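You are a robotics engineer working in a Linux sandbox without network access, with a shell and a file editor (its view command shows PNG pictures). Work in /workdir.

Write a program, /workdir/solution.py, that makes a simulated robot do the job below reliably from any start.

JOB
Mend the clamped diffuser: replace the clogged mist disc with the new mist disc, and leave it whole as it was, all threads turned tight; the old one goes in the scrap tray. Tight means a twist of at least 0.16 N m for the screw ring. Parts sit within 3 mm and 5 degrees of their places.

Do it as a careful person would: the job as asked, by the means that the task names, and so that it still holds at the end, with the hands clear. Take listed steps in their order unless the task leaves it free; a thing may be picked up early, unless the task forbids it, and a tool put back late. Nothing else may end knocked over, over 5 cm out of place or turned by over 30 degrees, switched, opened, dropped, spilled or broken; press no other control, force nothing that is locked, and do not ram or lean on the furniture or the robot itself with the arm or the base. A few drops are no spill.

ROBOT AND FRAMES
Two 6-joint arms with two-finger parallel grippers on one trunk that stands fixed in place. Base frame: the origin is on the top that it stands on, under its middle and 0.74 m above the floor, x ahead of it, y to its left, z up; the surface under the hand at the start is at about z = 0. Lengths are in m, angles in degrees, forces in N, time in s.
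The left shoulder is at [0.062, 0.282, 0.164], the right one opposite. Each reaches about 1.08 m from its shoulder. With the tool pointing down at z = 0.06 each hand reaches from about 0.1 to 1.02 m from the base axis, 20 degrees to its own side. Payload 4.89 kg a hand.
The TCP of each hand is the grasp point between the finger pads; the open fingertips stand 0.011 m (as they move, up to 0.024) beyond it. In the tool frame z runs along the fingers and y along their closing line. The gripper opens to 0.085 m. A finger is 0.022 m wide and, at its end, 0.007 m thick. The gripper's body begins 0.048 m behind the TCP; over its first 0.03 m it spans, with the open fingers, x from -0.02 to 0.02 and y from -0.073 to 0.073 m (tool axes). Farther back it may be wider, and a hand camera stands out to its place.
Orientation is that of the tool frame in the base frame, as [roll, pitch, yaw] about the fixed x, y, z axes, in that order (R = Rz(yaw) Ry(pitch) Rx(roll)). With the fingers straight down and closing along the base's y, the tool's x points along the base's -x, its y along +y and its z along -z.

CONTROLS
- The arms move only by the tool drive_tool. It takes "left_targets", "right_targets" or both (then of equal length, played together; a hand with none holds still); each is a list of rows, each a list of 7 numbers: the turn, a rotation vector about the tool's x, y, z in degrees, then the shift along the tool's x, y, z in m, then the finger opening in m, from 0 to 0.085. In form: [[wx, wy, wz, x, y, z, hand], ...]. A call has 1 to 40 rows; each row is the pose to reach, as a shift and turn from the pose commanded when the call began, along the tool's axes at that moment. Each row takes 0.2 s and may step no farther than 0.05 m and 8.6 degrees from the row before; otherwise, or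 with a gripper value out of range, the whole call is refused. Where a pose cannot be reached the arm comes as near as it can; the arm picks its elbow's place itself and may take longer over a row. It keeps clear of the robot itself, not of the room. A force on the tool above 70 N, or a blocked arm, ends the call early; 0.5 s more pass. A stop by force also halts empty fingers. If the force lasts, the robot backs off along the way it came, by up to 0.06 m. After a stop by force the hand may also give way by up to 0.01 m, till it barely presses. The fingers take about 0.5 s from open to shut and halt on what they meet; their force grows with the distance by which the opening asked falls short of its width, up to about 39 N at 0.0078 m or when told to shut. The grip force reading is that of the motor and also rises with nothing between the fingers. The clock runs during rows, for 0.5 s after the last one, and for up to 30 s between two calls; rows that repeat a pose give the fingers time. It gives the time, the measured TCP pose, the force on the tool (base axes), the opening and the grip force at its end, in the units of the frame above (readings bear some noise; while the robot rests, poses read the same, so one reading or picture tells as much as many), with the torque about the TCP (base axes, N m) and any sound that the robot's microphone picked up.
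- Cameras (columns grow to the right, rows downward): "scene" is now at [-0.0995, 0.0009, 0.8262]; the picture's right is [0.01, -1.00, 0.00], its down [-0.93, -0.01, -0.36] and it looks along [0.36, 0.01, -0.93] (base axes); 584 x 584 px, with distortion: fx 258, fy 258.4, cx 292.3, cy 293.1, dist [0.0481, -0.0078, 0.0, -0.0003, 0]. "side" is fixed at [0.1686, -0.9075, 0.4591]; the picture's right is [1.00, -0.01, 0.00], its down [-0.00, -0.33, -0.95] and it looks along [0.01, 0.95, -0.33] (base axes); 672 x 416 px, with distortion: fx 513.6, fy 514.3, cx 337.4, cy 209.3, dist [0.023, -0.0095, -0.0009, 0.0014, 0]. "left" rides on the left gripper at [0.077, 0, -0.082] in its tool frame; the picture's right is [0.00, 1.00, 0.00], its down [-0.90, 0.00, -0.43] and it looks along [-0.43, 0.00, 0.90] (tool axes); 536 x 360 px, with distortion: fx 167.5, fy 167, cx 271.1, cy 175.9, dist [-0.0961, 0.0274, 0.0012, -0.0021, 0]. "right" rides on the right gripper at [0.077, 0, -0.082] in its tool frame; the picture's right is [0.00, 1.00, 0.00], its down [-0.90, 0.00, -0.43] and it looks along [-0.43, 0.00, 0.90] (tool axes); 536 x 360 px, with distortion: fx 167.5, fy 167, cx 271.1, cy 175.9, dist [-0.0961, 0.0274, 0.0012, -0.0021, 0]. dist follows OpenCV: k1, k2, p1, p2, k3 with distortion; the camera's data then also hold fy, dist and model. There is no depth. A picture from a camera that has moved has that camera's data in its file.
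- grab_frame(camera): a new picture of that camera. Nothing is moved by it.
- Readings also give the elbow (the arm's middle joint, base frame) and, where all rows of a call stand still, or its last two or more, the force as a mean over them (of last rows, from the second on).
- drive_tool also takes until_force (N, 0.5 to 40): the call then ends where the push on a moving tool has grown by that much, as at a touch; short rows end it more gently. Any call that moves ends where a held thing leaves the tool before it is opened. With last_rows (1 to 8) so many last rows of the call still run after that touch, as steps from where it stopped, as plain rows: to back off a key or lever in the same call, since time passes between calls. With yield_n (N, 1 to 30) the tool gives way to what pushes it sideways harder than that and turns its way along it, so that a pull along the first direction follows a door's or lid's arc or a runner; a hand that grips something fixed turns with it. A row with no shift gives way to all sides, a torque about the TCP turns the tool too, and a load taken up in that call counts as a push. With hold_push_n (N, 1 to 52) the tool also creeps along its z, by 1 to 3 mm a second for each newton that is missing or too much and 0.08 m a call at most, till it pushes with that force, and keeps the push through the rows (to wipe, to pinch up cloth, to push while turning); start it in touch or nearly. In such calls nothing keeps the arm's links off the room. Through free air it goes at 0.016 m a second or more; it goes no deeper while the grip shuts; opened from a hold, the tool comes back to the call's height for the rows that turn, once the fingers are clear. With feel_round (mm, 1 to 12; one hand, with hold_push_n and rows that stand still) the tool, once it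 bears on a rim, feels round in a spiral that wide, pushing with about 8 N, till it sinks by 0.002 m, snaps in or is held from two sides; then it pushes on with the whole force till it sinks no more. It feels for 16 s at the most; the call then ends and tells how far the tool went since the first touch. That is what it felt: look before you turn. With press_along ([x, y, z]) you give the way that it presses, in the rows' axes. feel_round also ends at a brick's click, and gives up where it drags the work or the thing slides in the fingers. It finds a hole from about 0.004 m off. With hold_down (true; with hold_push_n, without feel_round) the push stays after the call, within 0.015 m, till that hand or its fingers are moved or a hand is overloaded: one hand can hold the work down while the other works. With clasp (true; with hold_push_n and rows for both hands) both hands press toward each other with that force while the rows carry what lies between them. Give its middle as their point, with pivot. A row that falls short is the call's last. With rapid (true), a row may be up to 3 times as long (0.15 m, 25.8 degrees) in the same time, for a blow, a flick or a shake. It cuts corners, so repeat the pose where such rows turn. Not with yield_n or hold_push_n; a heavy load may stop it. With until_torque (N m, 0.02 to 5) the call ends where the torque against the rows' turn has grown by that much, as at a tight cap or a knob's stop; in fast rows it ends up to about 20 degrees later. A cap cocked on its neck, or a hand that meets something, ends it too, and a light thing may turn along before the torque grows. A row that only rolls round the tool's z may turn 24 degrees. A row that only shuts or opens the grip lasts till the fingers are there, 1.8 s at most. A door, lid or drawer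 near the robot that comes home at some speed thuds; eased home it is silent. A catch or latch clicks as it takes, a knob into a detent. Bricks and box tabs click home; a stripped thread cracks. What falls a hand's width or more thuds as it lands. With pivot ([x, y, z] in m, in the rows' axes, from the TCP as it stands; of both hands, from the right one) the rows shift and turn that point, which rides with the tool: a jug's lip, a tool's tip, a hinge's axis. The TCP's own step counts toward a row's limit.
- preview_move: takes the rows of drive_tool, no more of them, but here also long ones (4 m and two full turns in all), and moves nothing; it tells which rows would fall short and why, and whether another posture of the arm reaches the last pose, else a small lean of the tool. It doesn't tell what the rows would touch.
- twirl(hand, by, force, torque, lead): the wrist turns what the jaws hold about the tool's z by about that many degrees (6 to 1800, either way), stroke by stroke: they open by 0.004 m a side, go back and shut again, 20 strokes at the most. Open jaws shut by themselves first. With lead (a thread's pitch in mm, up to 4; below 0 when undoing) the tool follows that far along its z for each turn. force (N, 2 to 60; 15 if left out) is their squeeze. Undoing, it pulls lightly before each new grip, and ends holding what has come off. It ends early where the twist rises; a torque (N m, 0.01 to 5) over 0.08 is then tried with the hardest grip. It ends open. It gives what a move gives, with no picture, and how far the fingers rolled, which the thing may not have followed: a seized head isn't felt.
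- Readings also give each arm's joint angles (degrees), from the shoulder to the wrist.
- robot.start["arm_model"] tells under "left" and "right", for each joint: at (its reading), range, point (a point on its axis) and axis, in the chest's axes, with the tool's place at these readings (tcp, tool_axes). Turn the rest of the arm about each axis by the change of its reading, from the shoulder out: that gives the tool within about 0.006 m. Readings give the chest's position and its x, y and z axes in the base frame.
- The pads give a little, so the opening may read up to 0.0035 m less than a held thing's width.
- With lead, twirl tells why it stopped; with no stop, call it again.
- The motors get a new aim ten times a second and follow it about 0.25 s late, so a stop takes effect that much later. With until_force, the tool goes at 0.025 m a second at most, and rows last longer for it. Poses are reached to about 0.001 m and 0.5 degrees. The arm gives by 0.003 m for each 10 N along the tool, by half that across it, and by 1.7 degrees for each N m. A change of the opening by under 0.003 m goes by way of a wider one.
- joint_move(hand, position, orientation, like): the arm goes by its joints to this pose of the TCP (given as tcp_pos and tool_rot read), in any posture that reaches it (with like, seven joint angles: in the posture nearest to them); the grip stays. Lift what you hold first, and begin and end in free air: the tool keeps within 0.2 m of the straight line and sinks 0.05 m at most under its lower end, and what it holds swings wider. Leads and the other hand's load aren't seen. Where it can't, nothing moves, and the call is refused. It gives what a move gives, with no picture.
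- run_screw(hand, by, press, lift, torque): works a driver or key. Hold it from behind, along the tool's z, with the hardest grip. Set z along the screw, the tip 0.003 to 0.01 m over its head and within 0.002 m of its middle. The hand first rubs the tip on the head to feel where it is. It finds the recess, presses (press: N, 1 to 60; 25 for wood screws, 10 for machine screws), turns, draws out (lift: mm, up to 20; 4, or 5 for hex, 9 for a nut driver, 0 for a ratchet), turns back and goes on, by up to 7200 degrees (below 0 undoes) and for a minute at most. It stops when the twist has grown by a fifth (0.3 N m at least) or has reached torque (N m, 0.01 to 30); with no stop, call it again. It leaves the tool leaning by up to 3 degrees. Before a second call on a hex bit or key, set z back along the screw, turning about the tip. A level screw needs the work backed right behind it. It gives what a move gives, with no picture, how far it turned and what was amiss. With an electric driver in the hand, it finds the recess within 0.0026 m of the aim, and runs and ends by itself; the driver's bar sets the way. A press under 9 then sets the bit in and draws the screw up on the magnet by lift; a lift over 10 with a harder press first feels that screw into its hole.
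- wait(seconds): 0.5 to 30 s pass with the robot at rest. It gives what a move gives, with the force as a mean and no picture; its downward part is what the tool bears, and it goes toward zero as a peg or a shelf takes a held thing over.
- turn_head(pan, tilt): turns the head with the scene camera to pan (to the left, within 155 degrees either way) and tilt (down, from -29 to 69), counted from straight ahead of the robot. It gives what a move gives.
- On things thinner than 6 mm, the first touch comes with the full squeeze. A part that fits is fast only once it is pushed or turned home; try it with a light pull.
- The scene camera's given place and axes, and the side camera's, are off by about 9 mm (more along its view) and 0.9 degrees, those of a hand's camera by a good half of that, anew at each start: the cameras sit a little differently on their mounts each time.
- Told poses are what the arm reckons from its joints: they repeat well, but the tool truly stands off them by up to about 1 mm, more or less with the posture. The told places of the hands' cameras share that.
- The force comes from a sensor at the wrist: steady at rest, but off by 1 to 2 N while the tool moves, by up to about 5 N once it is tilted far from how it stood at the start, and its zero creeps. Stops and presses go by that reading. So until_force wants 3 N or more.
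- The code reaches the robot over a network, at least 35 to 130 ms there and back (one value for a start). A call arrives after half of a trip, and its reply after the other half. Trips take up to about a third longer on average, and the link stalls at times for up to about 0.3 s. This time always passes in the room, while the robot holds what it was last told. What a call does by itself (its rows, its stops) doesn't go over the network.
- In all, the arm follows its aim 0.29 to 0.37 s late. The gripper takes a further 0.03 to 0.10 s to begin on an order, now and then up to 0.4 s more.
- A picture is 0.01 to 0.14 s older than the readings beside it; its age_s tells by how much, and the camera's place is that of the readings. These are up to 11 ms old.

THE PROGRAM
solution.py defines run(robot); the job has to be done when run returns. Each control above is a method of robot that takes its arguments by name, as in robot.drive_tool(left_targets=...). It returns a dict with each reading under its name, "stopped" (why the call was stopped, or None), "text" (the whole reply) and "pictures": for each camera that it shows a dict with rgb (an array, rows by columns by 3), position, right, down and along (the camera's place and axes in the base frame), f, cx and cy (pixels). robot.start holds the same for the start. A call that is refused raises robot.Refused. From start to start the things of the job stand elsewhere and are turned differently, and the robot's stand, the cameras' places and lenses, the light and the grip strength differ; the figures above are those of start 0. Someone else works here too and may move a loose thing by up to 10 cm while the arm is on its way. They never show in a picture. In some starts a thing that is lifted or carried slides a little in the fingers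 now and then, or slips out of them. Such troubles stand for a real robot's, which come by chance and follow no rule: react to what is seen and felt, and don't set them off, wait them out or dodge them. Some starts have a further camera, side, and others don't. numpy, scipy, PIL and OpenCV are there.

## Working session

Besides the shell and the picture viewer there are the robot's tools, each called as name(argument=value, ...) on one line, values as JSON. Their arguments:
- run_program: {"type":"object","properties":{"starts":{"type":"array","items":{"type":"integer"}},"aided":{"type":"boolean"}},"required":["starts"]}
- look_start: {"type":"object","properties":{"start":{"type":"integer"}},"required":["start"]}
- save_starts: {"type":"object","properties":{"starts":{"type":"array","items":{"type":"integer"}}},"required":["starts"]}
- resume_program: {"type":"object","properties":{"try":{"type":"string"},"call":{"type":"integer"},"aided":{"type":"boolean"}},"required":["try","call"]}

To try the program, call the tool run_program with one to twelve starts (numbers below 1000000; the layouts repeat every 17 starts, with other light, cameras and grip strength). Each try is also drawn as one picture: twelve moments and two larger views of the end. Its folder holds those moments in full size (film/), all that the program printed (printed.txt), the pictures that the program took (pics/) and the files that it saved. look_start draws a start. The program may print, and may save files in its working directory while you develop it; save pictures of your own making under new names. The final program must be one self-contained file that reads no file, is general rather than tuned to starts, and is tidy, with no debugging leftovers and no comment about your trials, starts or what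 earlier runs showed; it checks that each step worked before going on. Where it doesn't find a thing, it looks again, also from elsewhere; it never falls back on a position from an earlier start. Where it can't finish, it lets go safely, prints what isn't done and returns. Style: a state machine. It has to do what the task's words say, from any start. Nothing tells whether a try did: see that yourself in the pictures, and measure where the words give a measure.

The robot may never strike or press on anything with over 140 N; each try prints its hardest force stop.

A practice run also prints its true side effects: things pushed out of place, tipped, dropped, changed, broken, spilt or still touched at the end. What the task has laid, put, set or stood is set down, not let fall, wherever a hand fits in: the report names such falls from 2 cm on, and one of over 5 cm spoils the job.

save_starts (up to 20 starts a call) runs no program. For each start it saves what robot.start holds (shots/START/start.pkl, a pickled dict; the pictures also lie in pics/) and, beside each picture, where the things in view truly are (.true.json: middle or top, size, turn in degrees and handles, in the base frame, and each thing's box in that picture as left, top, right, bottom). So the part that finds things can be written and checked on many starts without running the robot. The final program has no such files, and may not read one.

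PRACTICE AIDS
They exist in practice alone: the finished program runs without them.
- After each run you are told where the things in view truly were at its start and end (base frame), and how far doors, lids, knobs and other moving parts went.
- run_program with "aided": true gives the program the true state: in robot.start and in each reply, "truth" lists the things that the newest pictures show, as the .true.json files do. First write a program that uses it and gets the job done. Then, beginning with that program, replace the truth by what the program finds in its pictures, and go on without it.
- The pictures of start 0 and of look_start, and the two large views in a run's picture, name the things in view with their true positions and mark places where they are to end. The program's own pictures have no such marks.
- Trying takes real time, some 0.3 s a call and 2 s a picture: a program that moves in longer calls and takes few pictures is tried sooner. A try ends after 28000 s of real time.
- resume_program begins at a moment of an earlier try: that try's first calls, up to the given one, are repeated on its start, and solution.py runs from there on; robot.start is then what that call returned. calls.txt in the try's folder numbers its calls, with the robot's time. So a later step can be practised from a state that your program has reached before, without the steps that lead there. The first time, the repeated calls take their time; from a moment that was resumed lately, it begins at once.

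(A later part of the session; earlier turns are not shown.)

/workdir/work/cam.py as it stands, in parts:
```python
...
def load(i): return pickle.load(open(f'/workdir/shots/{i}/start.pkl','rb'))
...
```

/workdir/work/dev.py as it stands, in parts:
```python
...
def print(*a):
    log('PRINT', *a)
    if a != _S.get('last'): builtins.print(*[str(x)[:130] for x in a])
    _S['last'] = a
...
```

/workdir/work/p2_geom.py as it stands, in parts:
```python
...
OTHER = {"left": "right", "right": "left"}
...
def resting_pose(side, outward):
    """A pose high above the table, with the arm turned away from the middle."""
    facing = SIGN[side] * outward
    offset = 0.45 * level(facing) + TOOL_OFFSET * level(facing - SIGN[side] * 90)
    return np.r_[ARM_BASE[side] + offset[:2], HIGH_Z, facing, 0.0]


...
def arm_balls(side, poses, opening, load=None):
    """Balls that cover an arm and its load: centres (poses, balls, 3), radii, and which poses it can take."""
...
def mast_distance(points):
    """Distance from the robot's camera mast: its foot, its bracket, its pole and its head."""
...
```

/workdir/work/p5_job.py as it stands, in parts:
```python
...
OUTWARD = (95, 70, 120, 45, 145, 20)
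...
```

```bash
cd /workdir/runs; sed -n '/DROP screw ring/,$p' 019_start5/log.txt | cut -c1-200 | head -90
```

```text
  222 DROP screw ring [  0.1239   0.2505   0.1071  87.4958 -38.    ]
  224 remove_ring () TROUBLE TEST DROP screw ring
  224 PRINT While unscrewing the ring: TEST DROP screw ring.
  226    sightings 15 []
  232       truth 16 mist disc ([0.141, 0.316, 0.009], 0)
  232       truth 16 screw ring ([0.102, 0.306, 0.023], 90)
  245    sightings 18 [[0.1, 0.31, 0.0], [0.11, 0.17, 0.0], [0.05, 0.17, 0.08], [-0.15, 0.15, 0.0]]
  264    locate 19 calibrate [0.0745 0.1505 0.    ] d [4.3 0.2 0. ] q0.88
  281    calib [0.0703 0.1505 0.    ] q0.85 [  2.9   4.4  -3.5 -17.8  -4.   -1.3]
  281 choose_grasp  (screw ring, P[0.1  0.31 0.  ] t0 yNone) -> [  0.0992   0.3066   0.0289  76.3024 -12.    ] cpu4.1
  290    locate 24 see [0.108 0.324 0.   ] d [ 8. 14.  0.] q0.34
  308    recognise 4 (P[0.1025 0.3064 0.0125] t90 y89, 0.6551)
  308 examine  (screw ring, [0.1  0.31 0.  ]) -> P[0.1025 0.3064 0.0125] t90 y89 cpu9.1
  308 search  (screw ring) -> P[0.1025 0.3064 0.0125] t90 y89 cpu9.8
  308 choose_grasp  (screw ring, P[0.1025 0.3064 0.0125] t90 y89) -> [  0.1024   0.3019   0.0368  89.2553 -12.    ] cpu0.1
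  317    locate 29 see [0.1024 0.2954 0.0235] d [0.  0.1 0. ] q0.68
  325 lift  (screw ring, P[0.1025 0.3064 0.0125] t90 y89) -> None cpu0.0
  325 free_spot  () -> (P[-0.08    0.36    0.0112] t90 y60, [ -0.0823   0.3561   0.0355  59.5    -12.2852]) cpu0.5
  335    stop right [-0.0822, 0.3566, 0.0372] [0.3, 0.6, 0.5] 0.0456 stopped in row 11 (right hand): touch  
  336    stop right [-0.0821, 0.3563, 0.0371] [0.5, 0.8, 0.6] 0.0456 stopped in row 4 (right hand): touch  
  339 choose_grasp  (screw ring, P[-0.08    0.36    0.0112] t90 y60) -> [-0.08    0.36    0.0357 59.5     0.    ] cpu0.1
  341       truth 30 mist disc ([0.14, 0.318, 0.009], 0)
  341       truth 30 screw ring ([-0.076, 0.359, 0.023], 90)
  341    locate 30 see [-0.0809  0.35    0.0222] d [ 4.6 -0.5  0. ] q0.61
  349 lift  (screw ring, P[-0.0754  0.3595  0.0112] t90 y60) -> None cpu0.0
  349 free_spot  () -> (P[0.1    0.     0.0112] t90 y44, [ 0.1001  0.0001  0.0357 44.5     0.4   ]) cpu1.0
  359    stop right [0.1014, 0.0014, 0.036] [0.4, 0.8, 1.1] 0.0456 stopped in row 10 (right hand): touch  
  360    stop right [0.1014, 0.0011, 0.036] [0.3, 0.0, 1.1] 0.0456 stopped in row 3 (right hand): touch  
  373    follow right True [  0.1543  -0.88     0.4    -95.       0.    ] err [ 0.0042  0.0016  0.0027  0.0997 -0.2   ] []
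  373 choose_grasp  (screw ring, P[0.1    0.     0.0112] t90 y44) -> [   0.1094    0.0093    0.0333 -135.5     -40.    ] cpu1.8
  384       truth 31 screw ring ([0.1, 0.0, 0.023], 90)
  384    locate 31 see [ 0.0913 -0.0092  0.0222] d [-0.9 -1.5  0. ] q0.70
  392 lift  (screw ring, P[ 0.0991 -0.0015  0.0112] t90 y44) -> None cpu0.0
  392 free_spot  () -> (P[0.14 0.02 0.  ] t0 yNone, [ 0.1456  0.0295  0.0242 59.4993 50.    ]) cpu1.6
  406    stop left [0.1455, 0.0292, 0.0222] [2.3, 1.7, 0.7] 0.0456 stopped in row 12 (left hand): touch  
  407    stop left [0.1455, 0.0292, 0.0222] [2.1, 1.4, 0.8] 0.0456 stopped in row 3 (left hand): touch  
  410 choose_grasp  (screw ring, P[0.14 0.02 0.  ] t0 yNone) -> [ 0.1433  0.0256  0.0285 59.3    24.    ] cpu0.3
  414       truth 32 screw ring ([0.14, 0.021, 0.011], 0)
  414    locate 32 see [0.1403 0.0209 0.    ] d [0.3 0.9 0. ] q0.98
  418    locate 33 see [0.1401 0.0208 0.    ] d [-0.2 -0.2  0. ] q0.93
  422 lift  (screw ring, P[0.1403 0.0209 0.    ] t0 yNone) -> None cpu0.0
  422 free_spot  () -> (P[0.14 0.02 0.  ] t0 yNone, [ 0.1433  0.0256  0.0284 59.3    24.3   ]) cpu0.7
  427    stop left [0.1427, 0.0252, 0.0292] [0.9, 1.1, 0.9] 0.0456 stopped in row 10 (left hand): touch  
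  428    stop left [0.1428, 0.0253, 0.0291] [0.9, 1.1, -0.2] 0.0456 stopped in row 3 (left hand): touch  
  431 choose_grasp  (screw ring, P[0.14 0.02 0.  ] t0 yNone) -> [ 0.1433  0.0256  0.0285 59.3    24.    ] cpu0.3
  433       truth 34 screw ring ([0.139, 0.019, 0.011], 0)
  433    locate 34 see [0.1391 0.0196 0.    ] d [-0.9 -0.4  0. ] q0.95
  437    locate 35 see [0.1385 0.0194 0.    ] d [-0.6 -0.2  0. ] q0.94
  441 lift  (screw ring, P[0.1391 0.0196 0.    ] t0 yNone) -> None cpu0.0
  441 free_spot  () -> (P[0.14 0.02 0.  ] t0 yNone, [ 0.1433  0.0256  0.0285 59.3    24.1   ]) cpu0.9
  446    stop left [0.1434, 0.0255, 0.0287] [0.3, 0.9, 0.3] 0.0456 stopped in row 11 (left hand): touch  
  447    stop left [0.1433, 0.0256, 0.0287] [0.7, 1.3, 1.5] 0.0456 stopped in row 3 (left hand): touch  
  450 choose_grasp  (screw ring, P[0.14 0.02 0.  ] t0 yNone) -> [ 0.1433  0.0255  0.0285 59.182  24.    ] cpu0.2
  452       truth 36 screw ring ([0.14, 0.02, 0.011], 0)
  452    locate 36 see [0.1398 0.0201 0.    ] d [-0.2  0.1  0. ] q0.97
  456    locate 37 see [0.1394 0.02   0.    ] d [-0.4 -0.1  0. ] q0.93
  460 lift  (screw ring, P[0.1398 0.0201 0.    ] t0 yNone) -> None cpu0.0
  460 free_spot  () -> (P[0.14 0.02 0.  ] t0 yNone, [ 0.1433  0.0255  0.0285 59.182  23.9   ]) cpu1.2
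  465    stop left [0.1434, 0.025, 0.029] [1.1, 1.0, 0.6] 0.0456 stopped in row 10 (left hand): touch  
  466    stop left [0.1434, 0.0249, 0.029] [1.0, 0.8, 0.8] 0.0456 stopped in row 3 (left hand): touch  
  469 remove_ring () TROUBLE the screw ring could not be brought to its place
  469 PRINT While unscrewing the ring: the screw ring could not be brought to its place.
  472 choose_grasp  (screw ring, P[0.14 0.02 0.  ] t0 yNone) -> [ 0.1433  0.0255  0.0285 59.219  24.    ] cpu0.2
  474       truth 38 screw ring ([0.139, 0.018, 0.011], 0)
  474    locate 38 see [0.1396 0.019  0.    ] d [-0.4 -1.   0. ] q0.94
  479    locate 39 see [0.1391 0.019  0.    ] d [-0.4  0.   0. ] q0.94
  482 lift  (screw ring, P[0.1396 0.019  0.    ] t0 yNone) -> None cpu0.0
  482 free_spot  () -> (P[0.14 0.02 0.  ] t0 yNone, [ 0.1433  0.0255  0.0285 59.219  23.9   ]) cpu1.1
  488    stop left [0.1433, 0.0257, 0.0297] [0.8, 0.3, 1.0] 0.0456 stopped in row 11 (left hand): touch  
  489    stop left [0.1439, 0.0253, 0.0292] [0.5, 0.6, 0.5] 0.0456 stopped in row 3 (left hand): touch  
  492 choose_grasp  (screw ring, P[0.14 0.02 0.  ] t0 yNone) -> [ 0.1433  0.0255  0.0285 59.159  24.    ] cpu0.2
  494       truth 40 screw ring ([0.14, 0.019, 0.011], 0)
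  494    locate 40 see [0.1401 0.0199 0.    ] d [ 0.1 -0.1  0. ] q0.96
  498    locate 41 see [0.1399 0.0199 0.    ] d [-0.2  0.   0. ] q0.94
  502 lift  (screw ring, P[0.1401 0.0199 0.    ] t0 yNone) -> None cpu0.0
  502 free_spot  () -> (P[0.14 0.02 0.  ] t0 yNone, [ 0.1433  0.0255  0.0285 59.159  23.9   ]) cpu0.9
  507    stop left [0.1431, 0.0251, 0.028] [0.9, 1.1, 0.4] 0.0456 stopped in row 11 (left hand): touch  
  508    stop left [0.1431, 0.025, 0.028] [0.6, 1.0, -0.2] 0.0456 stopped in row 3 (left hand): touch  
  511 choose_grasp  (screw ring, P[0.14 0.02 0.  ] t0 yNone) -> [ 0.1433  0.0255  0.0285 59.2187 24.    ] cpu0.3
  513       truth 42 screw ring ([0.139, 0.019, 0.011], 0)
  513    locate 42 see [0.1396 0.0193 0.    ] d [-0.4 -0.7  0. ] q0.94
  517    locate 43 see [0.1392 0.0193 0.    ] d [-0.4  0.1  0. ] q0.94
  521 lift  (screw ring, P[0.1396 0.0193 0.    ] t0 yNone) -> None cpu0.0
  521 free_spot  () -> (P[0.14 0.02 0.  ] t0 yNone, [ 0.1433  0.0255  0.0285 59.2187 23.7   ]) cpu1.0
  526    stop left [0.1433, 0.025, 0.0284] [0.4, 0.9, 0.3] 0.0456 stopped in row 10 (left hand): touch  
  527    stop left [0.1434, 0.0252, 0.0283] [0.9, 0.5, 0.0] 0.0456 stopped in row 3 (left hand): touch  
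  530 choose_grasp  (screw ring, P[0.14 0.02 0.  ] t0 yNone) -> [ 0.1433  0.0255  0.0285 59.1804 24.    ] cpu0.2
  532       truth 44 screw ring ([0.14, 0.019, 0.011], 0)
  532    locate 44 see [0.1395 0.0192 0.    ] d [-0.5 -0.8  0. ] q0.95
  536    locate 45 see [0.1395 0.0188 0.    ] d [-0.  -0.3  0. ] q0.93
```

```bash
cd /workdir/runs; grep -n "would meet" 019_start0/log.txt | head -2 | cut -c1-500; sed -n '/DROP clogged/,$p' 019_start2/log.txt | cut -c1-260 | head -70
```

```text
70:  432    follow right False [  0.1543  -0.88     0.4    -95.       0.    ] err [  0.0649   1.1607  -0.1673 143.4009   0.5   ] ['right hand out of reach, approached as far as the arm can: row 5 (row 5: the arm would meet the other arm; short by 0.038 m and 0.0 degrees)']
74:  435    follow right False [ 0.2193  0.2807  0.2626 48.4009  0.5   ] err [ 0.    0.   -0.03  0.    0.  ] ['right hand out of reach, approached as far as the arm can: row 1 (row 1: the arm would meet the other arm; short by 0.015 m and 0.0 degrees)']
  251 DROP clogged disc [  0.0142   0.1087   0.0874 -10.7767 -38.    ]
  252 scrap_old_disc () TROUBLE TEST DROP clogged disc
  252 PRINT While putting the clogged disc in the scrap tray: TEST DROP clogged disc.
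  260       truth 17 clogged mist disc ([0.085, 0.1, 0.018], 91)
  272    sightings 19 [[0.09, 0.1, 0.0]]
  272 choose_grasp  (clogged disc, P[0.09 0.1  0.  ] t0 yNone) -> [   0.09      0.1       0.0335 -120.0038    0.    ] cpu0.2
  281    locate 20 see [0.1128 0.1308 0.    ] d [22.8 30.8  0. ] q0.23
  297    recognise 4 (P[0.085  0.1007 0.0085] t91 y-20, 0.6466)
  297 examine  (clogged disc, [0.09 0.1  0.  ]) -> P[0.085  0.1007 0.0085] t91 y-20 cpu2.9
  297 search  (clogged disc) -> P[0.085  0.1007 0.0085] t91 y-20 cpu3.3
  297 choose_grasp  (clogged disc, P[0.085  0.1007 0.0085] t91 y-20) -> [  0.0849   0.1007   0.038  -19.7128   0.    ] cpu0.0
  305    follow left False [  0.0849   0.1007   0.0675 -19.7128   0.    ] err [ 0.0035 -0.0169  0.0032 -2.1886 -0.2   ] []
  305 scrap_old_disc () TROUBLE the left arm found no way through
  305 PRINT While putting the clogged disc in the scrap tray: the left arm found no way through.
  309    follow left False [  0.0842   0.0774   0.1004 -23.5005  -0.1   ] err [ 0.0007  0.0232 -0.0025  0.3002  0.3   ] []
  329    locate 25 calibrate [0.1163 0.1458 0.    ] d [-3.8 -4.2  0. ] q0.49
  346    calib [0.1195 0.1481 0.    ] q0.85 [ -6.4  -0.9 -14.2  12.1 -10.2  -3.4]
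  346 choose_grasp  (clogged disc, P[0.085  0.1007 0.0085] t91 y-20) -> [  0.0849   0.1007   0.038  160.2872   0.    ] cpu4.7
  354    stop right [0.0878, 0.0823, 0.0685] [0.7, 0.1, 1.2] 0.0345 stopped in row 10 (right hand): the force on the tool passed its limit at 70 N (the readings are from after the stop)  
  354 scrap_old_disc () TROUBLE the right arm found no way through
  354 PRINT While putting the clogged disc in the scrap tray: the right arm found no way through.
  361    follow right True [  0.0856   0.0761   0.0969 158.5026   0.5   ] err [0.0029 0.0064 0.0021 0.1948 0.    ] []
  361 choose_grasp (clogged disc, P[0.085  0.1007 0.0085] t91 y-20) TROUBLE no hand has room to take the clogged disc
  361 scrap_old_disc () TROUBLE no hand has room to take the clogged disc
  361 PRINT While putting the clogged disc in the scrap tray: no hand has room to take the clogged disc.
  382    sightings 32 [[0.08, 0.1, 0.0], [0.22, -0.09, 0.0], [0.21, -0.19, 0.0]]
  393 choose_grasp  (clogged disc, P[0.08 0.1  0.  ] t0 yNone) -> [   0.08      0.1       0.0335 -121.7194    0.    ] cpu0.4
  405    locate 33 see [0.0909 0.0855 0.    ] d [ 10.9 -14.5   0. ] q0.26
  423    recognise 4 (P[0.0848 0.1005 0.0087] t92 y-20, 0.7655)
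  423 examine  (clogged disc, [0.08 0.1  0.  ]) -> P[0.0848 0.1005 0.0087] t92 y-20 cpu4.6
  423 search  (clogged disc) -> P[0.0848 0.1005 0.0087] t92 y-20 cpu5.1
  423 choose_grasp (clogged disc, P[0.0848 0.1005 0.0087] t92 y-20) TROUBLE no hand has room to take the clogged disc
  423 scrap_old_disc () TROUBLE no hand has room to take the clogged disc
  423 PRINT While putting the clogged disc in the scrap tray: no hand has room to take the clogged disc.
  444    sightings 40 [[0.09, 0.1, 0.0], [0.22, -0.08, 0.0], [0.21, -0.18, 0.0]]
  444 choose_grasp  (clogged disc, P[0.09 0.1  0.  ] t0 yNone) -> [   0.09      0.1       0.0335 -120.0038    0.    ] cpu0.3
  454    locate 41 see [0.1114 0.1287 0.    ] d [21.4 28.7  0. ] q0.29
  471    recognise 4 (P[0.085  0.1006 0.0087] t91 y-20, 0.6720)
  471 examine  (clogged disc, [0.09 0.1  0.  ]) -> P[0.085  0.1006 0.0087] t91 y-20 cpu3.8
  471 search  (clogged disc) -> P[0.085  0.1006 0.0087] t91 y-20 cpu4.3
  471 choose_grasp (clogged disc, P[0.085  0.1006 0.0087] t91 y-20) TROUBLE no hand has room to take the clogged disc
  471 scrap_old_disc () TROUBLE no hand has room to take the clogged disc
  471 PRINT While putting the clogged disc in the scrap tray: no hand has room to take the clogged disc.
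  492    sightings 48 [[0.09, 0.1, 0.0], [0.22, -0.08, 0.0], [0.21, -0.19, 0.0]]
  492 choose_grasp  (clogged disc, P[0.09 0.1  0.  ] t0 yNone) -> [   0.09      0.1       0.0335 -120.0038    0.    ] cpu0.2
  502    locate 49 see [0.1117 0.1285 0.    ] d [21.7 28.5  0. ] q0.20
  519    recognise 4 (P[0.0853 0.1004 0.0085] t91 y160, 0.6576)
  519 examine  (clogged disc, [0.09 0.1  0.  ]) -> P[0.0853 0.1004 0.0085] t91 y160 cpu3.9
  519 search  (clogged disc) -> P[0.0853 0.1004 0.0085] t91 y160 cpu4.2
  519 choose_grasp (clogged disc, P[0.0853 0.1004 0.0085] t91 y160) TROUBLE no hand has room to take the clogged disc
  519 scrap_old_disc () TROUBLE no hand has room to take the clogged disc
  519 PRINT While putting the clogged disc in the scrap tray: no hand has room to take the clogged disc.
  540    sightings 56 [[0.09, 0.1, 0.0], [0.21, -0.19, 0.0], [0.22, -0.08, 0.0]]
  540 choose_grasp  (clogged disc, P[0.09 0.1  0.  ] t0 yNone) -> [   0.09      0.1       0.0335 -120.0038    0.    ] cpu0.3
  550    locate 57 see [0.1123 0.1291 0.    ] d [22.3 29.1  0. ] q0.25
  567    recognise 4 (P[0.0849 0.1007 0.0087] t91 y-20, 0.6823)
  567 examine  (clogged disc, [0.09 0.1  0.  ]) -> P[0.0849 0.1007 0.0087] t91 y-20 cpu3.4
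  567 search  (clogged disc) -> P[0.0849 0.1007 0.0087] t91 y-20 cpu3.9
  567 choose_grasp (clogged disc, P[0.0849 0.1007 0.0087] t91 y-20) TROUBLE no hand has room to take the clogged disc
  567 scrap_old_disc () TROUBLE no hand has room to take the clogged disc
  567 PRINT While putting the clogged disc in the scrap tray: no hand has room to take the clogged disc.
  577 PRINT Not done: putting the clogged disc in the scrap tray; putting in the new disc; setting the ring on its thread; tightening the ring; putting back the chimney.
```

```bash
cd /workdir/runs; sed -n '/DROP new disc/,$p' 019_start7/log.txt | cut -c1-200 | head -40; echo ------; sed -n '/DROP clogged/,$p' 019_start12/log.txt | cut -c1-200 | head -70
```

```text
  405 DROP new disc [  0.1124   0.0317   0.0738 144.6986 -38.    ]
  406 insert_new_disc () TROUBLE TEST DROP new disc
  406 PRINT While putting in the new disc: TEST DROP new disc.
  414       truth 33 mist disc ([0.072, 0.06, 0.012], 91)
  427    sightings 35 [[0.07, 0.06, 0.0]]
  438 choose_grasp  (new disc, P[0.07 0.06 0.  ] t0 yNone) -> [   0.07      0.06      0.0335 -155.3014    0.    ] cpu0.2
  452    locate 36 see [0.0704 0.0595 0.    ] d [ 0.4 -0.5  0. ] q0.23
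  469    recognise 4 (P[0.072  0.0601 0.0028] t89 y142, 0.8521)
  469 examine  (new disc, [0.07 0.06 0.  ]) -> P[0.072  0.0601 0.0028] t89 y142 cpu8.8
  469 search  (new disc) -> P[0.072  0.0601 0.0028] t89 y142 cpu9.1
  469 choose_grasp  (new disc, P[0.072  0.0601 0.0028] t89 y142) -> [  0.072    0.0601   0.0323 -37.8784   0.    ] cpu0.1
  480    locate 41 see [0.079  0.0548 0.0117] d [-0.1  0.2  0. ] q0.60
  484    follow left False [  0.0719   0.0604   0.0323 -37.8784   0.    ] err [ 0.     -0.0002  0.011  -0.3205 -0.2   ] ["left hand out of reach, approached as far as the arm can: row 5 (row 5: the ar
  485 choose_grasp (new disc, P[0.0719 0.0603 0.0028] t89 y142) TROUBLE no hand has room to take the new disc
  485 insert_new_disc () TROUBLE no hand has room to take the new disc
  485 PRINT While putting in the new disc: no hand has room to take the new disc.
  506    sightings 44 [[0.07, 0.06, 0.0]]
  515 choose_grasp  (new disc, P[0.07 0.06 0.  ] t0 yNone) -> [ 0.0692  0.0649  0.0338 99.6986 12.    ] cpu0.2
  526    locate 45 see [0.0732 0.0615 0.    ] d [3.2 1.5 0. ] q0.31
  548    recognise 4 (P[0.072  0.0601 0.0032] t88 y143, 0.8972)
  548 examine  (new disc, [0.07 0.06 0.  ]) -> P[0.072  0.0601 0.0032] t88 y143 cpu3.4
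  548 search  (new disc) -> P[0.072  0.0601 0.0032] t88 y143 cpu4.8
  548 choose_grasp (new disc, P[0.072  0.0601 0.0032] t88 y143) TROUBLE no hand has room to take the new disc
  548 insert_new_disc () TROUBLE no hand has room to take the new disc
  548 PRINT While putting in the new disc: no hand has room to take the new disc.
  571    sightings 52 [[0.07, 0.06, 0.0], [0.59, 0.34, 0.0], [-0.09, -0.28, 0.0], [-0.09, -0.36, 0.0]]
  571 choose_grasp  (new disc, P[0.07 0.06 0.  ] t0 yNone) -> [ 0.0692  0.0649  0.0338 99.6986 12.    ] cpu0.3
  577    locate 53 see [0.0735 0.0625 0.    ] d [3.5 2.5 0. ] q0.31
  598    recognise 4 (P[0.072  0.0601 0.0034] t88 y142, 0.9059)
  598 examine  (new disc, [0.07 0.06 0.  ]) -> P[0.072  0.0601 0.0034] t88 y142 cpu3.6
  598 search  (new disc) -> P[0.072  0.0601 0.0034] t88 y142 cpu4.0
  598 choose_grasp (new disc, P[0.072  0.0601 0.0034] t88 y142) TROUBLE no hand has room to take the new disc
  598 insert_new_disc () TROUBLE no hand has room to take the new disc
  598 PRINT While putting in the new disc: no hand has room to take the new disc.
  621    sightings 60 [[0.07, 0.06, 0.0], [0.59, 0.34, 0.0], [-0.09, -0.28, 0.0]]
  621 choose_grasp  (new disc, P[0.07 0.06 0.  ] t0 yNone) -> [ 0.0692  0.0649  0.0338 99.6986 12.    ] cpu0.3
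  627    locate 61 see [0.0735 0.0614 0.    ] d [3.5 1.4 0. ] q0.27
  649    recognise 4 (P[0.072  0.0601 0.0033] t88 y142, 0.8359)
  649 examine  (new disc, [0.07 0.06 0.  ]) -> P[0.072  0.0601 0.0033] t88 y142 cpu4.0
  649 search  (new disc) -> P[0.072  0.0601 0.0033] t88 y142 cpu4.7
------
  259 DROP clogged disc [  0.101   -0.051    0.0758 -54.0992  50.    ]
  260 scrap_old_disc () TROUBLE TEST DROP clogged disc
  260 PRINT While putting the clogged disc in the scrap tray: TEST DROP clogged disc.
  267       truth 17 clogged mist disc ([0.064, 0.001, 0.012], 91)
  280    sightings 19 [[0.06, 0.0, 0.0]]
  280 choose_grasp  (clogged disc, P[0.06 0.   0.  ] t0 yNone) -> [ 0.0693  0.0006  0.0329  3.6053 24.    ] cpu0.3
  285    locate 20 see [ 0.0742 -0.0021  0.    ] d [14.2 -2.1  0. ] q0.16
  301    recognise 4 (P[0.0641 0.0012 0.0026] t90 y125, 0.9110)
  301 examine  (clogged disc, [0.06 0.   0.  ]) -> P[0.0641 0.0012 0.0026] t90 y125 cpu5.2
  301 search  (clogged disc) -> P[0.0641 0.0012 0.0026] t90 y125 cpu5.7
  301 choose_grasp  (clogged disc, P[0.0641 0.0012 0.0026] t90 y125) -> [  0.076   -0.0158   0.0256 -54.9218  50.    ] cpu0.1
  313    locate 25 see [ 0.0694 -0.0068  0.0115] d [ 0.1 -0.6  0. ] q0.89
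  316    follow left False [  0.0761  -0.0164   0.0256 -54.9218  50.    ] err [ 0.0086 -0.0121  0.0125 -0.0245  0.2   ] ["left hand out of reach, approached as far as the arm can: row 3 (row 3: the ar
  345    locate 26 calibrate [0.0698 0.0957 0.    ] d [-0.2 -4.2  0. ] q0.51
  362    calib [0.071  0.1001 0.    ] q0.86 [-0.5  4.4 -6.6  1.5  0.1  0.1]
  362 choose_grasp  (clogged disc, P[0.0642 0.0006 0.0026] t90 y125) -> [  0.0761  -0.0164   0.0256 -54.9218  50.    ] cpu7.6
  380    locate 31 see [ 0.0701 -0.006   0.0115] d [0.7 0.7 0. ] q0.85
  384    follow right False [  0.0768  -0.0156   0.0256 -54.9218  50.    ] err [ 0.0071 -0.0113  0.0117  1.0691 -0.2   ] ["right hand out of reach, approached as far as the arm can: row 4 (row 4: the 
  385    follow right False [  0.0898  -0.0341   0.0446 -54.9218  50.    ] err [-0.0047  0.0063 -0.0065  0.9927 -0.2   ] ["right hand out of reach, approached as far as the arm can: row 1 (row 1: the 
  385 choose_grasp (clogged disc, P[0.0649 0.0013 0.0026] t90 y125) TROUBLE no hand has room to take the clogged disc
  385 scrap_old_disc () TROUBLE no hand has room to take the clogged disc
  385 PRINT While putting the clogged disc in the scrap tray: no hand has room to take the clogged disc.
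  408    sightings 34 [[0.06, 0.0, 0.0], [0.07, -0.24, 0.0], [0.13, -0.24, 0.0]]
  408 choose_grasp (clogged disc, P[0.06 0.   0.  ] t0 yNone) TROUBLE no hand has room to take the clogged disc
  408 examine (clogged disc, [0.06 0.   0.  ]) TROUBLE no hand has room to take the clogged disc
  419 choose_grasp  (clogged disc, P[ 0.07 -0.24  0.  ] t0 yNone) -> [   0.07     -0.24      0.0335 -137.4191    0.    ] cpu0.2
  432    locate 35 see [ 0.0758 -0.2327  0.    ] d [5.8 7.3 0. ] q0.25
  448    recognise 4 (P[ 0.0785 -0.2304  0.0058] t0 yNone, 0.3709)
  448 examine  (clogged disc, [ 0.07 -0.24  0.  ]) -> None cpu3.9
  448 choose_grasp  (clogged disc, P[ 0.13 -0.24  0.  ] t0 yNone) -> [  0.13    -0.24     0.0335 -27.2978   0.    ] cpu0.3
  455    locate 40 see [ 0.1576 -0.2378  0.    ] d [27.6  2.2  0. ] q0.32
  470    recognise 4 (P[ 0.1544 -0.2356  0.0055] t0 yNone, 0.3153)
  470 examine  (clogged disc, [ 0.13 -0.24  0.  ]) -> None cpu3.1
  492    sightings 47 [[0.07, 0.0, 0.0]]
  492 choose_grasp  (clogged disc, P[0.07 0.   0.  ] t0 yNone) -> [ 0.0793  0.0008  0.0329  4.9638 24.    ] cpu0.2
  496    locate 48 see [0.0905 0.0075 0.    ] d [20.5  7.5  0. ] q0.15
  512    recognise 4 (P[0.064  0.0012 0.0027] t89 y126, 0.8386)
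  512 examine  (clogged disc, [0.07 0.   0.  ]) -> P[0.064  0.0012 0.0027] t89 y126 cpu4.3
  512 search  (clogged disc) -> P[0.064  0.0012 0.0027] t89 y126 cpu12.5
  512 choose_grasp (clogged disc, P[0.064  0.0012 0.0027] t89 y126) TROUBLE no hand has room to take the clogged disc
  512 scrap_old_disc () TROUBLE no hand has room to take the clogged disc
  512 PRINT While putting the clogged disc in the scrap tray: no hand has room to take the clogged disc.
  534    sightings 55 [[0.06, 0.0, 0.0]]
  534 choose_grasp (clogged disc, P[0.06 0.   0.  ] t0 yNone) TROUBLE no hand has room to take the clogged disc
  534 examine (clogged disc, [0.06 0.   0.  ]) TROUBLE no hand has room to take the clogged disc
  552    sightings 58 [[0.06, 0.0, 0.0]]
  552 choose_grasp (clogged disc, P[0.06 0.   0.  ] t0 yNone) TROUBLE no hand has room to take the clogged disc
  552 examine (clogged disc, [0.06 0.   0.  ]) TROUBLE no hand has room to take the clogged disc
  607    sightings 66 [[0.06, 0.0, 0.0]]
  607 choose_grasp (clogged disc, P[0.06 0.   0.  ] t0 yNone) TROUBLE no hand has room to take the clogged disc
  607 examine (clogged disc, [0.06 0.   0.  ]) TROUBLE no hand has room to take the clogged disc
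  660    sightings 74 [[0.06, 0.0, 0.0]]
  660 choose_grasp (clogged disc, P[0.06 0.   0.  ] t0 yNone) TROUBLE no hand has room to take the clogged disc
  660 examine (clogged disc, [0.06 0.   0.  ]) TROUBLE no hand has room to take the clogged disc
  660 PRINT While putting the clogged disc in the scrap tray: the clogged disc is lost.
  665 PRINT Not done: putting the clogged disc in the scrap tray; putting in the new disc; setting the ring on its thread; tightening the ring; putting back the chimney.
```

```bash
cd /workdir/runs; grep -h -o "(row [0-9]*: [^)]*)" 019_start*/log.txt | sed 's/row [0-9]*//; s/short by.*//' | sort | uniq -c; grep -h "out of reach" 019_start7/log.txt 019_start12/log.txt | cut -c1-420; ls 019_start2 019_start2/film; grep -n "" 019_start2/calls.txt | sed -n '108,135p' | cut -c1-200
```

```text
     14 (: the arm would meet the other arm; 
      4 (: the arm would meet the robot's body; 
  484    follow left False [  0.0719   0.0604   0.0323 -37.8784   0.    ] err [ 0.     -0.0002  0.011  -0.3205 -0.2   ] ["left hand out of reach, approached as far as the arm can: row 5 (row 5: the arm would meet the robot's body; short by 0.006 m and 0.0 degrees)"]
  316    follow left False [  0.0761  -0.0164   0.0256 -54.9218  50.    ] err [ 0.0086 -0.0121  0.0125 -0.0245  0.2   ] ["left hand out of reach, approached as far as the arm can: row 3 (row 3: the arm would meet the robot's body; short by 0.004 m and 0.0 degrees)"]
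  384    follow right False [  0.0768  -0.0156   0.0256 -54.9218  50.    ] err [ 0.0071 -0.0113  0.0117  1.0691 -0.2   ] ["right hand out of reach, approached as far as the arm can: row 4 (row 4: the arm would meet the robot's body; short by 0.005 m and 0.0 degrees)"]
  385    follow right False [  0.0898  -0.0341   0.0446 -54.9218  50.    ] err [-0.0047  0.0063 -0.0065  0.9927 -0.2   ] ["right hand out of reach, approached as far as the arm can: row 1 (row 1: the arm would meet the robot's body; short by 0.004 m and 0.0 degrees)"]
019_start2:
001_survey.pkl
002_survey.pkl
003_survey.pkl
004_survey.pkl
005_survey.pkl
006_survey.pkl
007_survey.pkl
008_survey.pkl
009_calibrate.pkl
010_calibrate.pkl
011_calibrate.pkl
012_calibrate.pkl
013_calibrate.pkl
014_see.pkl
015_see.pkl
016_see.pkl
017_look_around.pkl
018_look_around.pkl
019_look_around.pkl
020_see.pkl
021_examine.pkl
022_examine.pkl
023_examine.pkl
024_examine.pkl
025_calibrate.pkl
026_calibrate.pkl
027_calibrate.pkl
028_calibrate.pkl
029_calibrate.pkl
030_look_around.pkl
031_look_around.pkl
032_look_around.pkl
033_see.pkl
034_examine.pkl
035_examine.pkl
036_examine.pkl
037_examine.pkl
038_look_around.pkl
039_look_around.pkl
040_look_around.pkl
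041_see.pkl
042_examine.pkl
043_examine.pkl
044_examine.pkl
045_examine.pkl
046_look_around.pkl
047_look_around.pkl
048_look_around.pkl
049_see.pkl
050_examine.pkl
051_examine.pkl
052_examine.pkl
053_examine.pkl
054_look_around.pkl
055_look_around.pkl
056_look_around.pkl
057_see.pkl
058_examine.pkl
059_examine.pkl
060_examine.pkl
061_examine.pkl
calls.txt
film
film.png
log.txt
pics
printed.txt
room.pk
solution.py

019_start2/film:
00_0s.png
01_21s.png
02_49s.png
03_71s.png
04_97s.png
05_114s.png
06_243s.png
07_291s.png
08_346s.png
09_410s.png
10_512s.png
11_577s.png
108:108 353.9 s drive_tool
109:109 359.7 s drive_tool
110:110 361.2 s drive_tool
111:111 362.4 s drive_tool
112:112 363.9 s drive_tool
113:113 367.7 s drive_tool
114:114 368.8 s drive_tool
115:115 368.9 s grab_frame
116:116 373.2 s drive_tool
117:117 373.3 s grab_frame
118:118 378.4 s drive_tool
119:119 381.5 s drive_tool
120:120 381.6 s grab_frame
121:121 388.6 s drive_tool
122:122 392.9 s drive_tool
123:123 394.0 s drive_tool
124:124 400.8 s drive_tool
125:125 405.3 s drive_tool
126:126 405.4 s grab_frame
127:127 409.7 s drive_tool
128:128 411.5 s drive_tool
129:129 411.6 s grab_frame
130:130 416.1 s drive_tool
131:131 416.2 s grab_frame
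132:132 419.6 s drive_tool
133:133 419.6 s grab_frame
134:134 423.0 s drive_tool
135:135 423.0 s grab_frame
```

View /workdir/runs/019_start2/film.png

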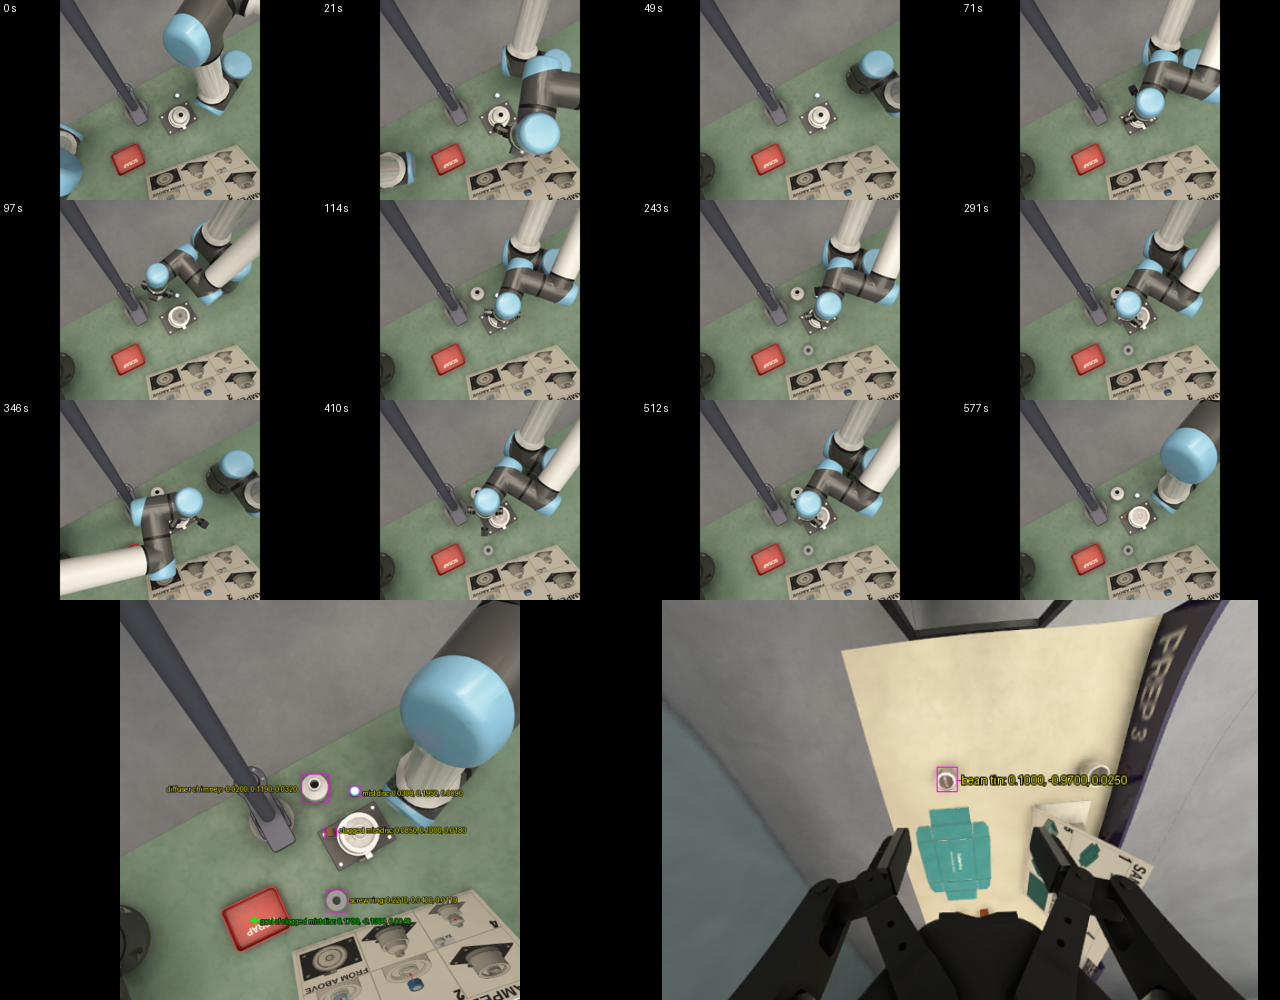

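```bash
cd /workdir/work; cat lib.py; cat > blk.py <<'E'
from lib import *
import pickle
np.set_printoptions(suppress=True,precision=3,linewidth=200)
def mast(side,pose,op):
    c,r,_=arm_balls(side,pose,op); g=mast_distance(c[0])-r; i=np.argsort(g)[:4]; print(side,pose,[(int(k),round(g[k],4),c[0][k].round(3).tolist()) for k in i])
mast('left',[0.0719,0.0602,0.0433,-38.2,-0.2],0.042)
mast('left',[0.0719,0.0604,0.0323,-37.9,0],0.042)
mast('left',[0.0847,-0.0285,0.0381,-55,50],0.042)
mast('right',[0.0839,-0.0269,0.0373,-53.9,50],0.042)
mast('right',[0.0851,-0.0278,0.0381,-53.9,50],0.042)
d=pickle.load(open('../runs/019_start0/039_see.pkl','rb')); print(d['arms'])
for z in (0.2,0.2327,0.25,0.27,0.3,0.35,0.4):
    c,r,_=arm_balls('right',[0.2192,0.2807,z,48.4,0.5],0.042); t,tr,_=arm_balls('left',d['arms']['left'],0.085)
    g=cdist(c[0],t[0])-r[:,None]-tr; i,j=np.unravel_index(g.argmin(),g.shape); print(z,g.min().round(4),i,j,c[0][i],t[0][j])
E
python3 blk.py; grep -l "would meet" ../runs/*/log.txt
```

```text
exec(''.join(open('/workdir/work/'+f).read() for f in ('p0_head.py','p1_parts.py','p2_geom.py','p3_vision.py','p4_hand.py','p5_job.py')))
PARTS={p.name:p for p in (CHIMNEY,RING,OLD_DISC,NEW_DISC)}
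def view_of(d):
    c=Camera(); c.table_colour=d['table']; c.mount=d['mount']; return View(d["pic"],c,d["arms"])
left [0.0719, 0.0602, 0.0433, -38.2, -0.2] [(45, np.float64(-0.0236), [0.044, 0.025, 0.105]), (39, np.float64(-0.0086), [0.072, 0.06, 0.128]), (44, np.float64(-0.0041), [0.053, 0.036, 0.073]), (41, np.float64(-0.0013), [0.098, 0.039, 0.118])]
left [0.0719, 0.0604, 0.0323, -37.9, 0] [(45, np.float64(-0.0237), [0.045, 0.025, 0.094]), (39, np.float64(-0.0106), [0.072, 0.06, 0.117]), (44, np.float64(-0.0021), [0.053, 0.036, 0.062]), (41, np.float64(-0.001), [0.099, 0.04, 0.107])]
left [0.0847, -0.0285, 0.0381, -55, 50] [(42, np.float64(0.0089), [0.061, -0.035, 0.031]), (43, np.float64(0.0203), [0.066, -0.049, 0.043]), (39, np.float64(0.0281), [0.122, -0.082, 0.093]), (44, np.float64(0.0283), [0.072, -0.065, 0.057])]
right [0.0839, -0.0269, 0.0373, -53.9, 50] [(42, np.float64(0.0078), [0.06, -0.033, 0.03]), (43, np.float64(0.0192), [0.066, -0.048, 0.042]), (39, np.float64(0.0265), [0.122, -0.08, 0.092]), (44, np.float64(0.0276), [0.072, -0.064, 0.057])]
right [0.0851, -0.0278, 0.0381, -53.9, 50] [(42, np.float64(0.0093), [0.061, -0.034, 0.031]), (43, np.float64(0.0207), [0.067, -0.049, 0.043]), (44, np.float64(0.0279), [0.074, -0.065, 0.057]), (39, np.float64(0.028), [0.123, -0.08, 0.093])]
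{'left': array([ 0.153,  0.879,  0.401, 95.399,  0.2  ]), 'right': array([  0.082,   0.218,   0.062, 105.5  ,  -0.1  ])}
0.2 0.0267 34 9 [0.221 0.282 0.46 ] [0.2   0.404 0.481]
0.2327 0.0221 33 9 [0.221 0.282 0.475] [0.2   0.404 0.481]
0.25 0.0224 33 9 [0.221 0.282 0.492] [0.2   0.404 0.481]
0.27 0.0192 33 10 [0.221 0.282 0.512] [0.2   0.399 0.534]
0.3 0.0103 34 12 [0.221 0.282 0.56 ] [0.218 0.395 0.587]
0.35 0.0043 33 12 [0.221 0.282 0.592] [0.218 0.395 0.587]
0.4 0.0075 36 12 [0.22  0.282 0.59 ] [0.218 0.395 0.587]
../runs/009_start3/log.txt
../runs/010_start5/log.txt
../runs/013_start4/log.txt
../runs/013_start5/log.txt
../runs/017_start27/log.txt
../runs/017_start3/log.txt
../runs/018_start4/log.txt
../runs/019_start0/log.txt
../runs/019_start12/log.txt
../runs/019_start7/log.txt
```

```bash
cd /workdir/runs; for f in 009_start3 010_start5 013_start4 013_start5 017_start27 017_start3 018_start4; do echo == $f; grep "would meet" $f/log.txt | head -3 | cut -c1-330; done
```

```text
== 009_start3
0.298 0 0 0.04 right hand would fall short: row 3, 4 (row 3: the arm would meet the other arm; short by 0.093 m and 0.0 degrees; no clear posture reaches the last pose from here)
0.298 20 0 0.04 right hand would fall short: row 3, 4 (row 3: the arm would meet the other arm; short by 0.081 m and 0.0 degrees; no clear posture reaches the last pose from here)
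0.298 45 0 0.04 right hand would fall short: row 3, 4 (row 3: the arm would meet the other arm; short by 0.027 m and 0.0 degrees; no clear posture reaches the last pose from here)
== 010_start5
   !! short by [ 0.     -0.0002  0.0625] ['right hand out of reach, approached as far as the arm can: row 9 (row 9: the arm would meet the other arm; short by 0.011 m and 0.0 degrees)']
   !! short by [-0.0001 -0.0003  0.0921] ['right hand out of reach, approached as far as the arm can: row 1 (row 1: the arm would meet the other arm; short by 0.009 m and 0.0 degrees)']
== 013_start4
  498    follow left False [ 0.5287  0.448   0.4    20.      0.    ] err [-0.035   0.1513  0.0023 19.2997 -0.1   ] ['left hand out of reach, approached as far as the arm can: row 12 (row 12: the arm would meet the other arm; short by 0.025 m and 3.0 degrees)']
  520    follow left False [ 0.5287  0.448   0.4    20.      0.    ] err [-0.0265  0.1266  0.0021 15.7998 -0.1   ] ['left hand out of reach, approached as far as the arm can: row 2 (row 2: the arm would meet the other arm; short by 0.012 m and 2.0 degrees)']
  522    follow left False [ 0.5287  0.448   0.4    20.      0.    ] err [-0.0265  0.1266  0.0021 15.7997 -0.1   ] ['left hand out of reach, approached as far as the arm can: row 2 (row 2: the arm would meet the other arm; short by 0.043 m and 5.0 degrees)']
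== 013_start5
  250    follow left False [-0.0596  0.0799  0.2008 27.445   0.    ] err [  0.039   -0.0059  -0.0007 -10.745    0.1   ] ["left hand out of reach, approached as far as the arm can: row 16 (row 16: the arm would meet the robot's body; short by 0.013 m and 4.0 degrees)"]
  276    follow left False [-0.0208  0.074   0.3598 34.0119  0.    ] err [ 0.0112 -0.0003 -0.0003 -7.7119  0.    ] ["left hand out of reach, approached as far as the arm can: row 10 (row 10: the arm would meet the robot's body; short by 0.011 m and 8.0 degrees)"]
== 017_start27
  249    follow left False [  -0.0333    0.0893    0.2    -197.8008    0.    ] err [ 0.0221 -0.0041  0.0695  7.0001  0.2   ] ["left hand out of reach, approached as far as the arm can: row 18 (row 18: the arm would meet the robot's body; short by 0.022 m and 7.0 degrees)"]
== 017_start3
  254    follow left False [  -0.0335    0.0891    0.2    -197.837     0.    ] err [ 0.0215 -0.0032  0.0697  7.4365  0.3   ] ["left hand out of reach, approached as far as the arm can: row 18 (row 18: the arm would meet the robot's body; short by 0.022 m and 7.0 degrees)"]
== 018_start4
  448    follow left False [   0.1002   -0.3099    0.33   -121.4      -0.1   ] err [ 0.0001  0.0004 -0.0962  0.1     0.    ] ['left hand out of reach, approached as far as the arm can: row 3 (row 3: the arm would meet the other arm; short by 0.015 m and 0.0 degrees)']
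  526    follow left False [   0.0997   -0.3097    0.33   -121.2002   -0.1   ] err [ 0.0001 -0.0001 -0.0967  0.      0.    ] ['left hand out of reach, approached as far as the arm can: row 3 (row 3: the arm would meet the other arm; short by 0.016 m and 0.0 degrees)']
  603    follow left True [ 0.1002 -0.3096  0.2395 58.4    -0.    ] err [-0.0001 -0.0001 -0.0059 -0.1     0.    ] ['left hand out of reach, approached as far as the arm can: row 2 (row 2: the arm would meet the other arm; short by 0.006 m and 0.0 degrees)']
```

```bash
cd /workdir/work; cat > blk2.py <<'E'
from lib import *
import pickle,glob
np.set_printoptions(suppress=True,precision=3,linewidth=200)
def mast(side,pose,op):
    c,r,_=arm_balls(side,pose,op); g=mast_distance(c[0])-r; i=np.argsort(g)[:3]; print(side,np.array(pose),[(int(k),float(round(g[k],4)),c[0][k].round(3).tolist()) for k in i])
for op in (0.042,0.078):
  mast('left',np.add([-0.0596,0.0799,0.2008,27.445,0],[0.039,-0.0059,-0.0007,-10.745,0.1]),op)
  mast('left',np.add([-0.0208,0.074,0.3598,34.0119,0],[0.0112,-0.0003,-0.0003,-7.7119,0]),op)
  mast('left',np.add([-0.0333,0.0893,0.2,-197.8008,0],[0.0221,-0.0041,0.0695,7.0,0.2]),op)
def arms(side,pose,other):
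    c,r,_=arm_balls(side,pose,0.042); t,tr,_=arm_balls(OTHER[side],other,0.085)
    g=cdist(c[0],t[0])-r[:,None]-tr; i,j=np.unravel_index(g.argmin(),g.shape); print(g.min().round(4),i,j,c[0][i],t[0][j])
for o in OUTWARD: print(o); arms('left',[0.1003,-0.3095,0.2338,-121.3,0],resting_pose('right',o))
for f in sorted(glob.glob('../runs/018_start4/*.pkl'))[25:45]:
    d=pickle.load(open(f,'rb')); print(f[-20:],d['arms'])
E
python3 blk2.py
```

```text
left [-0.021  0.074  0.2   16.7    0.1  ] [(45, 0.0007, [-0.008, 0.031, 0.262]), (44, 0.0103, [-0.012, 0.044, 0.23]), (39, 0.0137, [-0.02, 0.074, 0.285])]
left [-0.01   0.074  0.359 26.3    0.   ] [(40, -0.0104, [-0.086, 0.036, 0.458]), (39, 0.0355, [-0.01, 0.074, 0.444]), (38, 0.0407, [-0.01, 0.074, 0.48])]
left [  -0.011    0.085    0.27  -190.801    0.2  ] [(49, 0.0107, [-0.02, 0.042, 0.331]), (48, 0.0238, [-0.017, 0.055, 0.299]), (47, 0.0298, [-0.016, 0.059, 0.277])]
left [-0.021  0.074  0.2   16.7    0.1  ] [(45, -0.0033, [-0.005, 0.023, 0.262]), (44, -0.0023, [-0.006, 0.027, 0.23]), (43, 0.0017, [-0.008, 0.031, 0.208])]
left [-0.01   0.074  0.359 26.3    0.   ] [(40, -0.0104, [-0.086, 0.036, 0.458]), (39, 0.0355, [-0.01, 0.074, 0.444]), (38, 0.0407, [-0.01, 0.074, 0.48])]
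left [  -0.011    0.085    0.27  -190.801    0.2  ] [(49, 0.0028, [-0.021, 0.033, 0.331]), (48, 0.0067, [-0.02, 0.037, 0.299]), (47, 0.0123, [-0.02, 0.041, 0.277])]
95
0.016 34 14 [ 0.1   -0.309  0.494] [ 0.115 -0.386  0.587]
70
-0.016 49 6 [ 0.138 -0.333  0.296] [ 0.185 -0.359  0.323]
120
0.0172 34 15 [ 0.1   -0.309  0.494] [ 0.079 -0.387  0.587]
45
-0.0628 33 9 [ 0.1   -0.309  0.476] [ 0.137 -0.302  0.481]
145
0.0231 34 15 [ 0.1   -0.309  0.494] [ 0.091 -0.398  0.587]
20
-0.0855 32 9 [ 0.091 -0.271  0.476] [ 0.08  -0.281  0.481]
/026_look_around.pkl {'left': array([  0.102,  -0.25 ,   0.2  , -74.799,  -0.2  ]), 'right': array([  -0.232,   -0.787,    0.401, -144.8  ,    0.1  ])}
/027_look_around.pkl {'left': array([   0.102,   -0.251,    0.199, -189.801,   -0.2  ]), 'right': array([  -0.232,   -0.787,    0.401, -144.8  ,    0.1  ])}
/028_look_around.pkl {'left': array([ 0.102, -0.25 ,  0.2  , 39.7  ,  0.1  ]), 'right': array([  -0.232,   -0.787,    0.401, -144.8  ,    0.1  ])}
tart4/029_survey.pkl {'left': array([ 0.383,  0.255,  0.381, -5.399,  0.2  ]), 'right': array([  0.529,  -0.448,   0.399, -20.3  ,   0.2  ])}
tart4/030_survey.pkl {'left': array([   0.384,    0.254,    0.38 , -145.7  ,    0.   ]), 'right': array([  0.529,  -0.448,   0.399, -20.3  ,   0.2  ])}
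tart4/031_survey.pkl {'left': array([   0.173,    0.165,    0.349, -152.3  ,    0.1  ]), 'right': array([  0.529,  -0.448,   0.399, -20.3  ,   0.2  ])}
tart4/032_survey.pkl {'left': array([  0.173,   0.164,   0.35 , -47.7  ,   0.1  ]), 'right': array([  0.529,  -0.448,   0.399, -20.3  ,   0.2  ])}
tart4/033_survey.pkl {'left': array([ 0.155,  0.879,  0.4  , 95.1  ,  0.1  ]), 'right': array([ 0.382, -0.186,  0.379, 16.301,  0.1  ])}
tart4/034_survey.pkl {'left': array([ 0.155,  0.879,  0.4  , 95.1  ,  0.1  ]), 'right': array([  0.384,  -0.187,   0.38 , 156.499,  -0.1  ])}
tart4/035_survey.pkl {'left': array([ 0.155,  0.879,  0.4  , 95.1  ,  0.1  ]), 'right': array([  0.173,  -0.095,   0.35 , 162.599,   0.1  ])}
tart4/036_survey.pkl {'left': array([ 0.155,  0.879,  0.4  , 95.1  ,  0.1  ]), 'right': array([ 0.173, -0.096,  0.35 , 58.099, -0.1  ])}
art4/037_examine.pkl {'left': array([ 0.1  , -0.31 ,  0.209, 58.5  ,  0.   ]), 'right': array([  0.152,  -0.88 ,   0.396, -95.397,   0.5  ])}
art4/038_examine.pkl {'left': array([   0.1  ,   -0.31 ,    0.209, -121.4  ,   -0.1  ]), 'right': array([  0.152,  -0.88 ,   0.396, -95.397,   0.5  ])}
tart4/039_survey.pkl {'left': array([  0.424,   0.17 ,   0.38 , -16.5  ,  -0.2  ]), 'right': array([  0.527,  -0.447,   0.398, -19.9  ,  -0.   ])}
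tart4/040_survey.pkl {'left': array([   0.423,    0.17 ,    0.38 , -157.   ,   -0.   ]), 'right': array([  0.527,  -0.447,   0.398, -19.9  ,  -0.   ])}
tart4/041_survey.pkl {'left': array([   0.213,    0.08 ,    0.351, -159.7  ,    0.   ]), 'right': array([  0.527,  -0.447,   0.398, -19.9  ,  -0.   ])}
tart4/042_survey.pkl {'left': array([  0.213,   0.08 ,   0.35 , -54.6  ,  -0.   ]), 'right': array([  0.527,  -0.447,   0.398, -19.9  ,  -0.   ])}
tart4/043_survey.pkl {'left': array([ 0.154,  0.88 ,  0.401, 94.999,  0.2  ]), 'right': array([ 0.423, -0.27 ,  0.379,  2.5  , -0.2  ])}
tart4/044_survey.pkl {'left': array([ 0.154,  0.88 ,  0.401, 94.999,  0.2  ]), 'right': array([  0.423,  -0.27 ,   0.38 , 142.5  ,   0.   ])}
tart4/045_survey.pkl {'left': array([ 0.154,  0.88 ,  0.401, 94.999,  0.2  ]), 'right': array([  0.213,  -0.18 ,   0.35 , 144.6  ,   0.1  ])}
```

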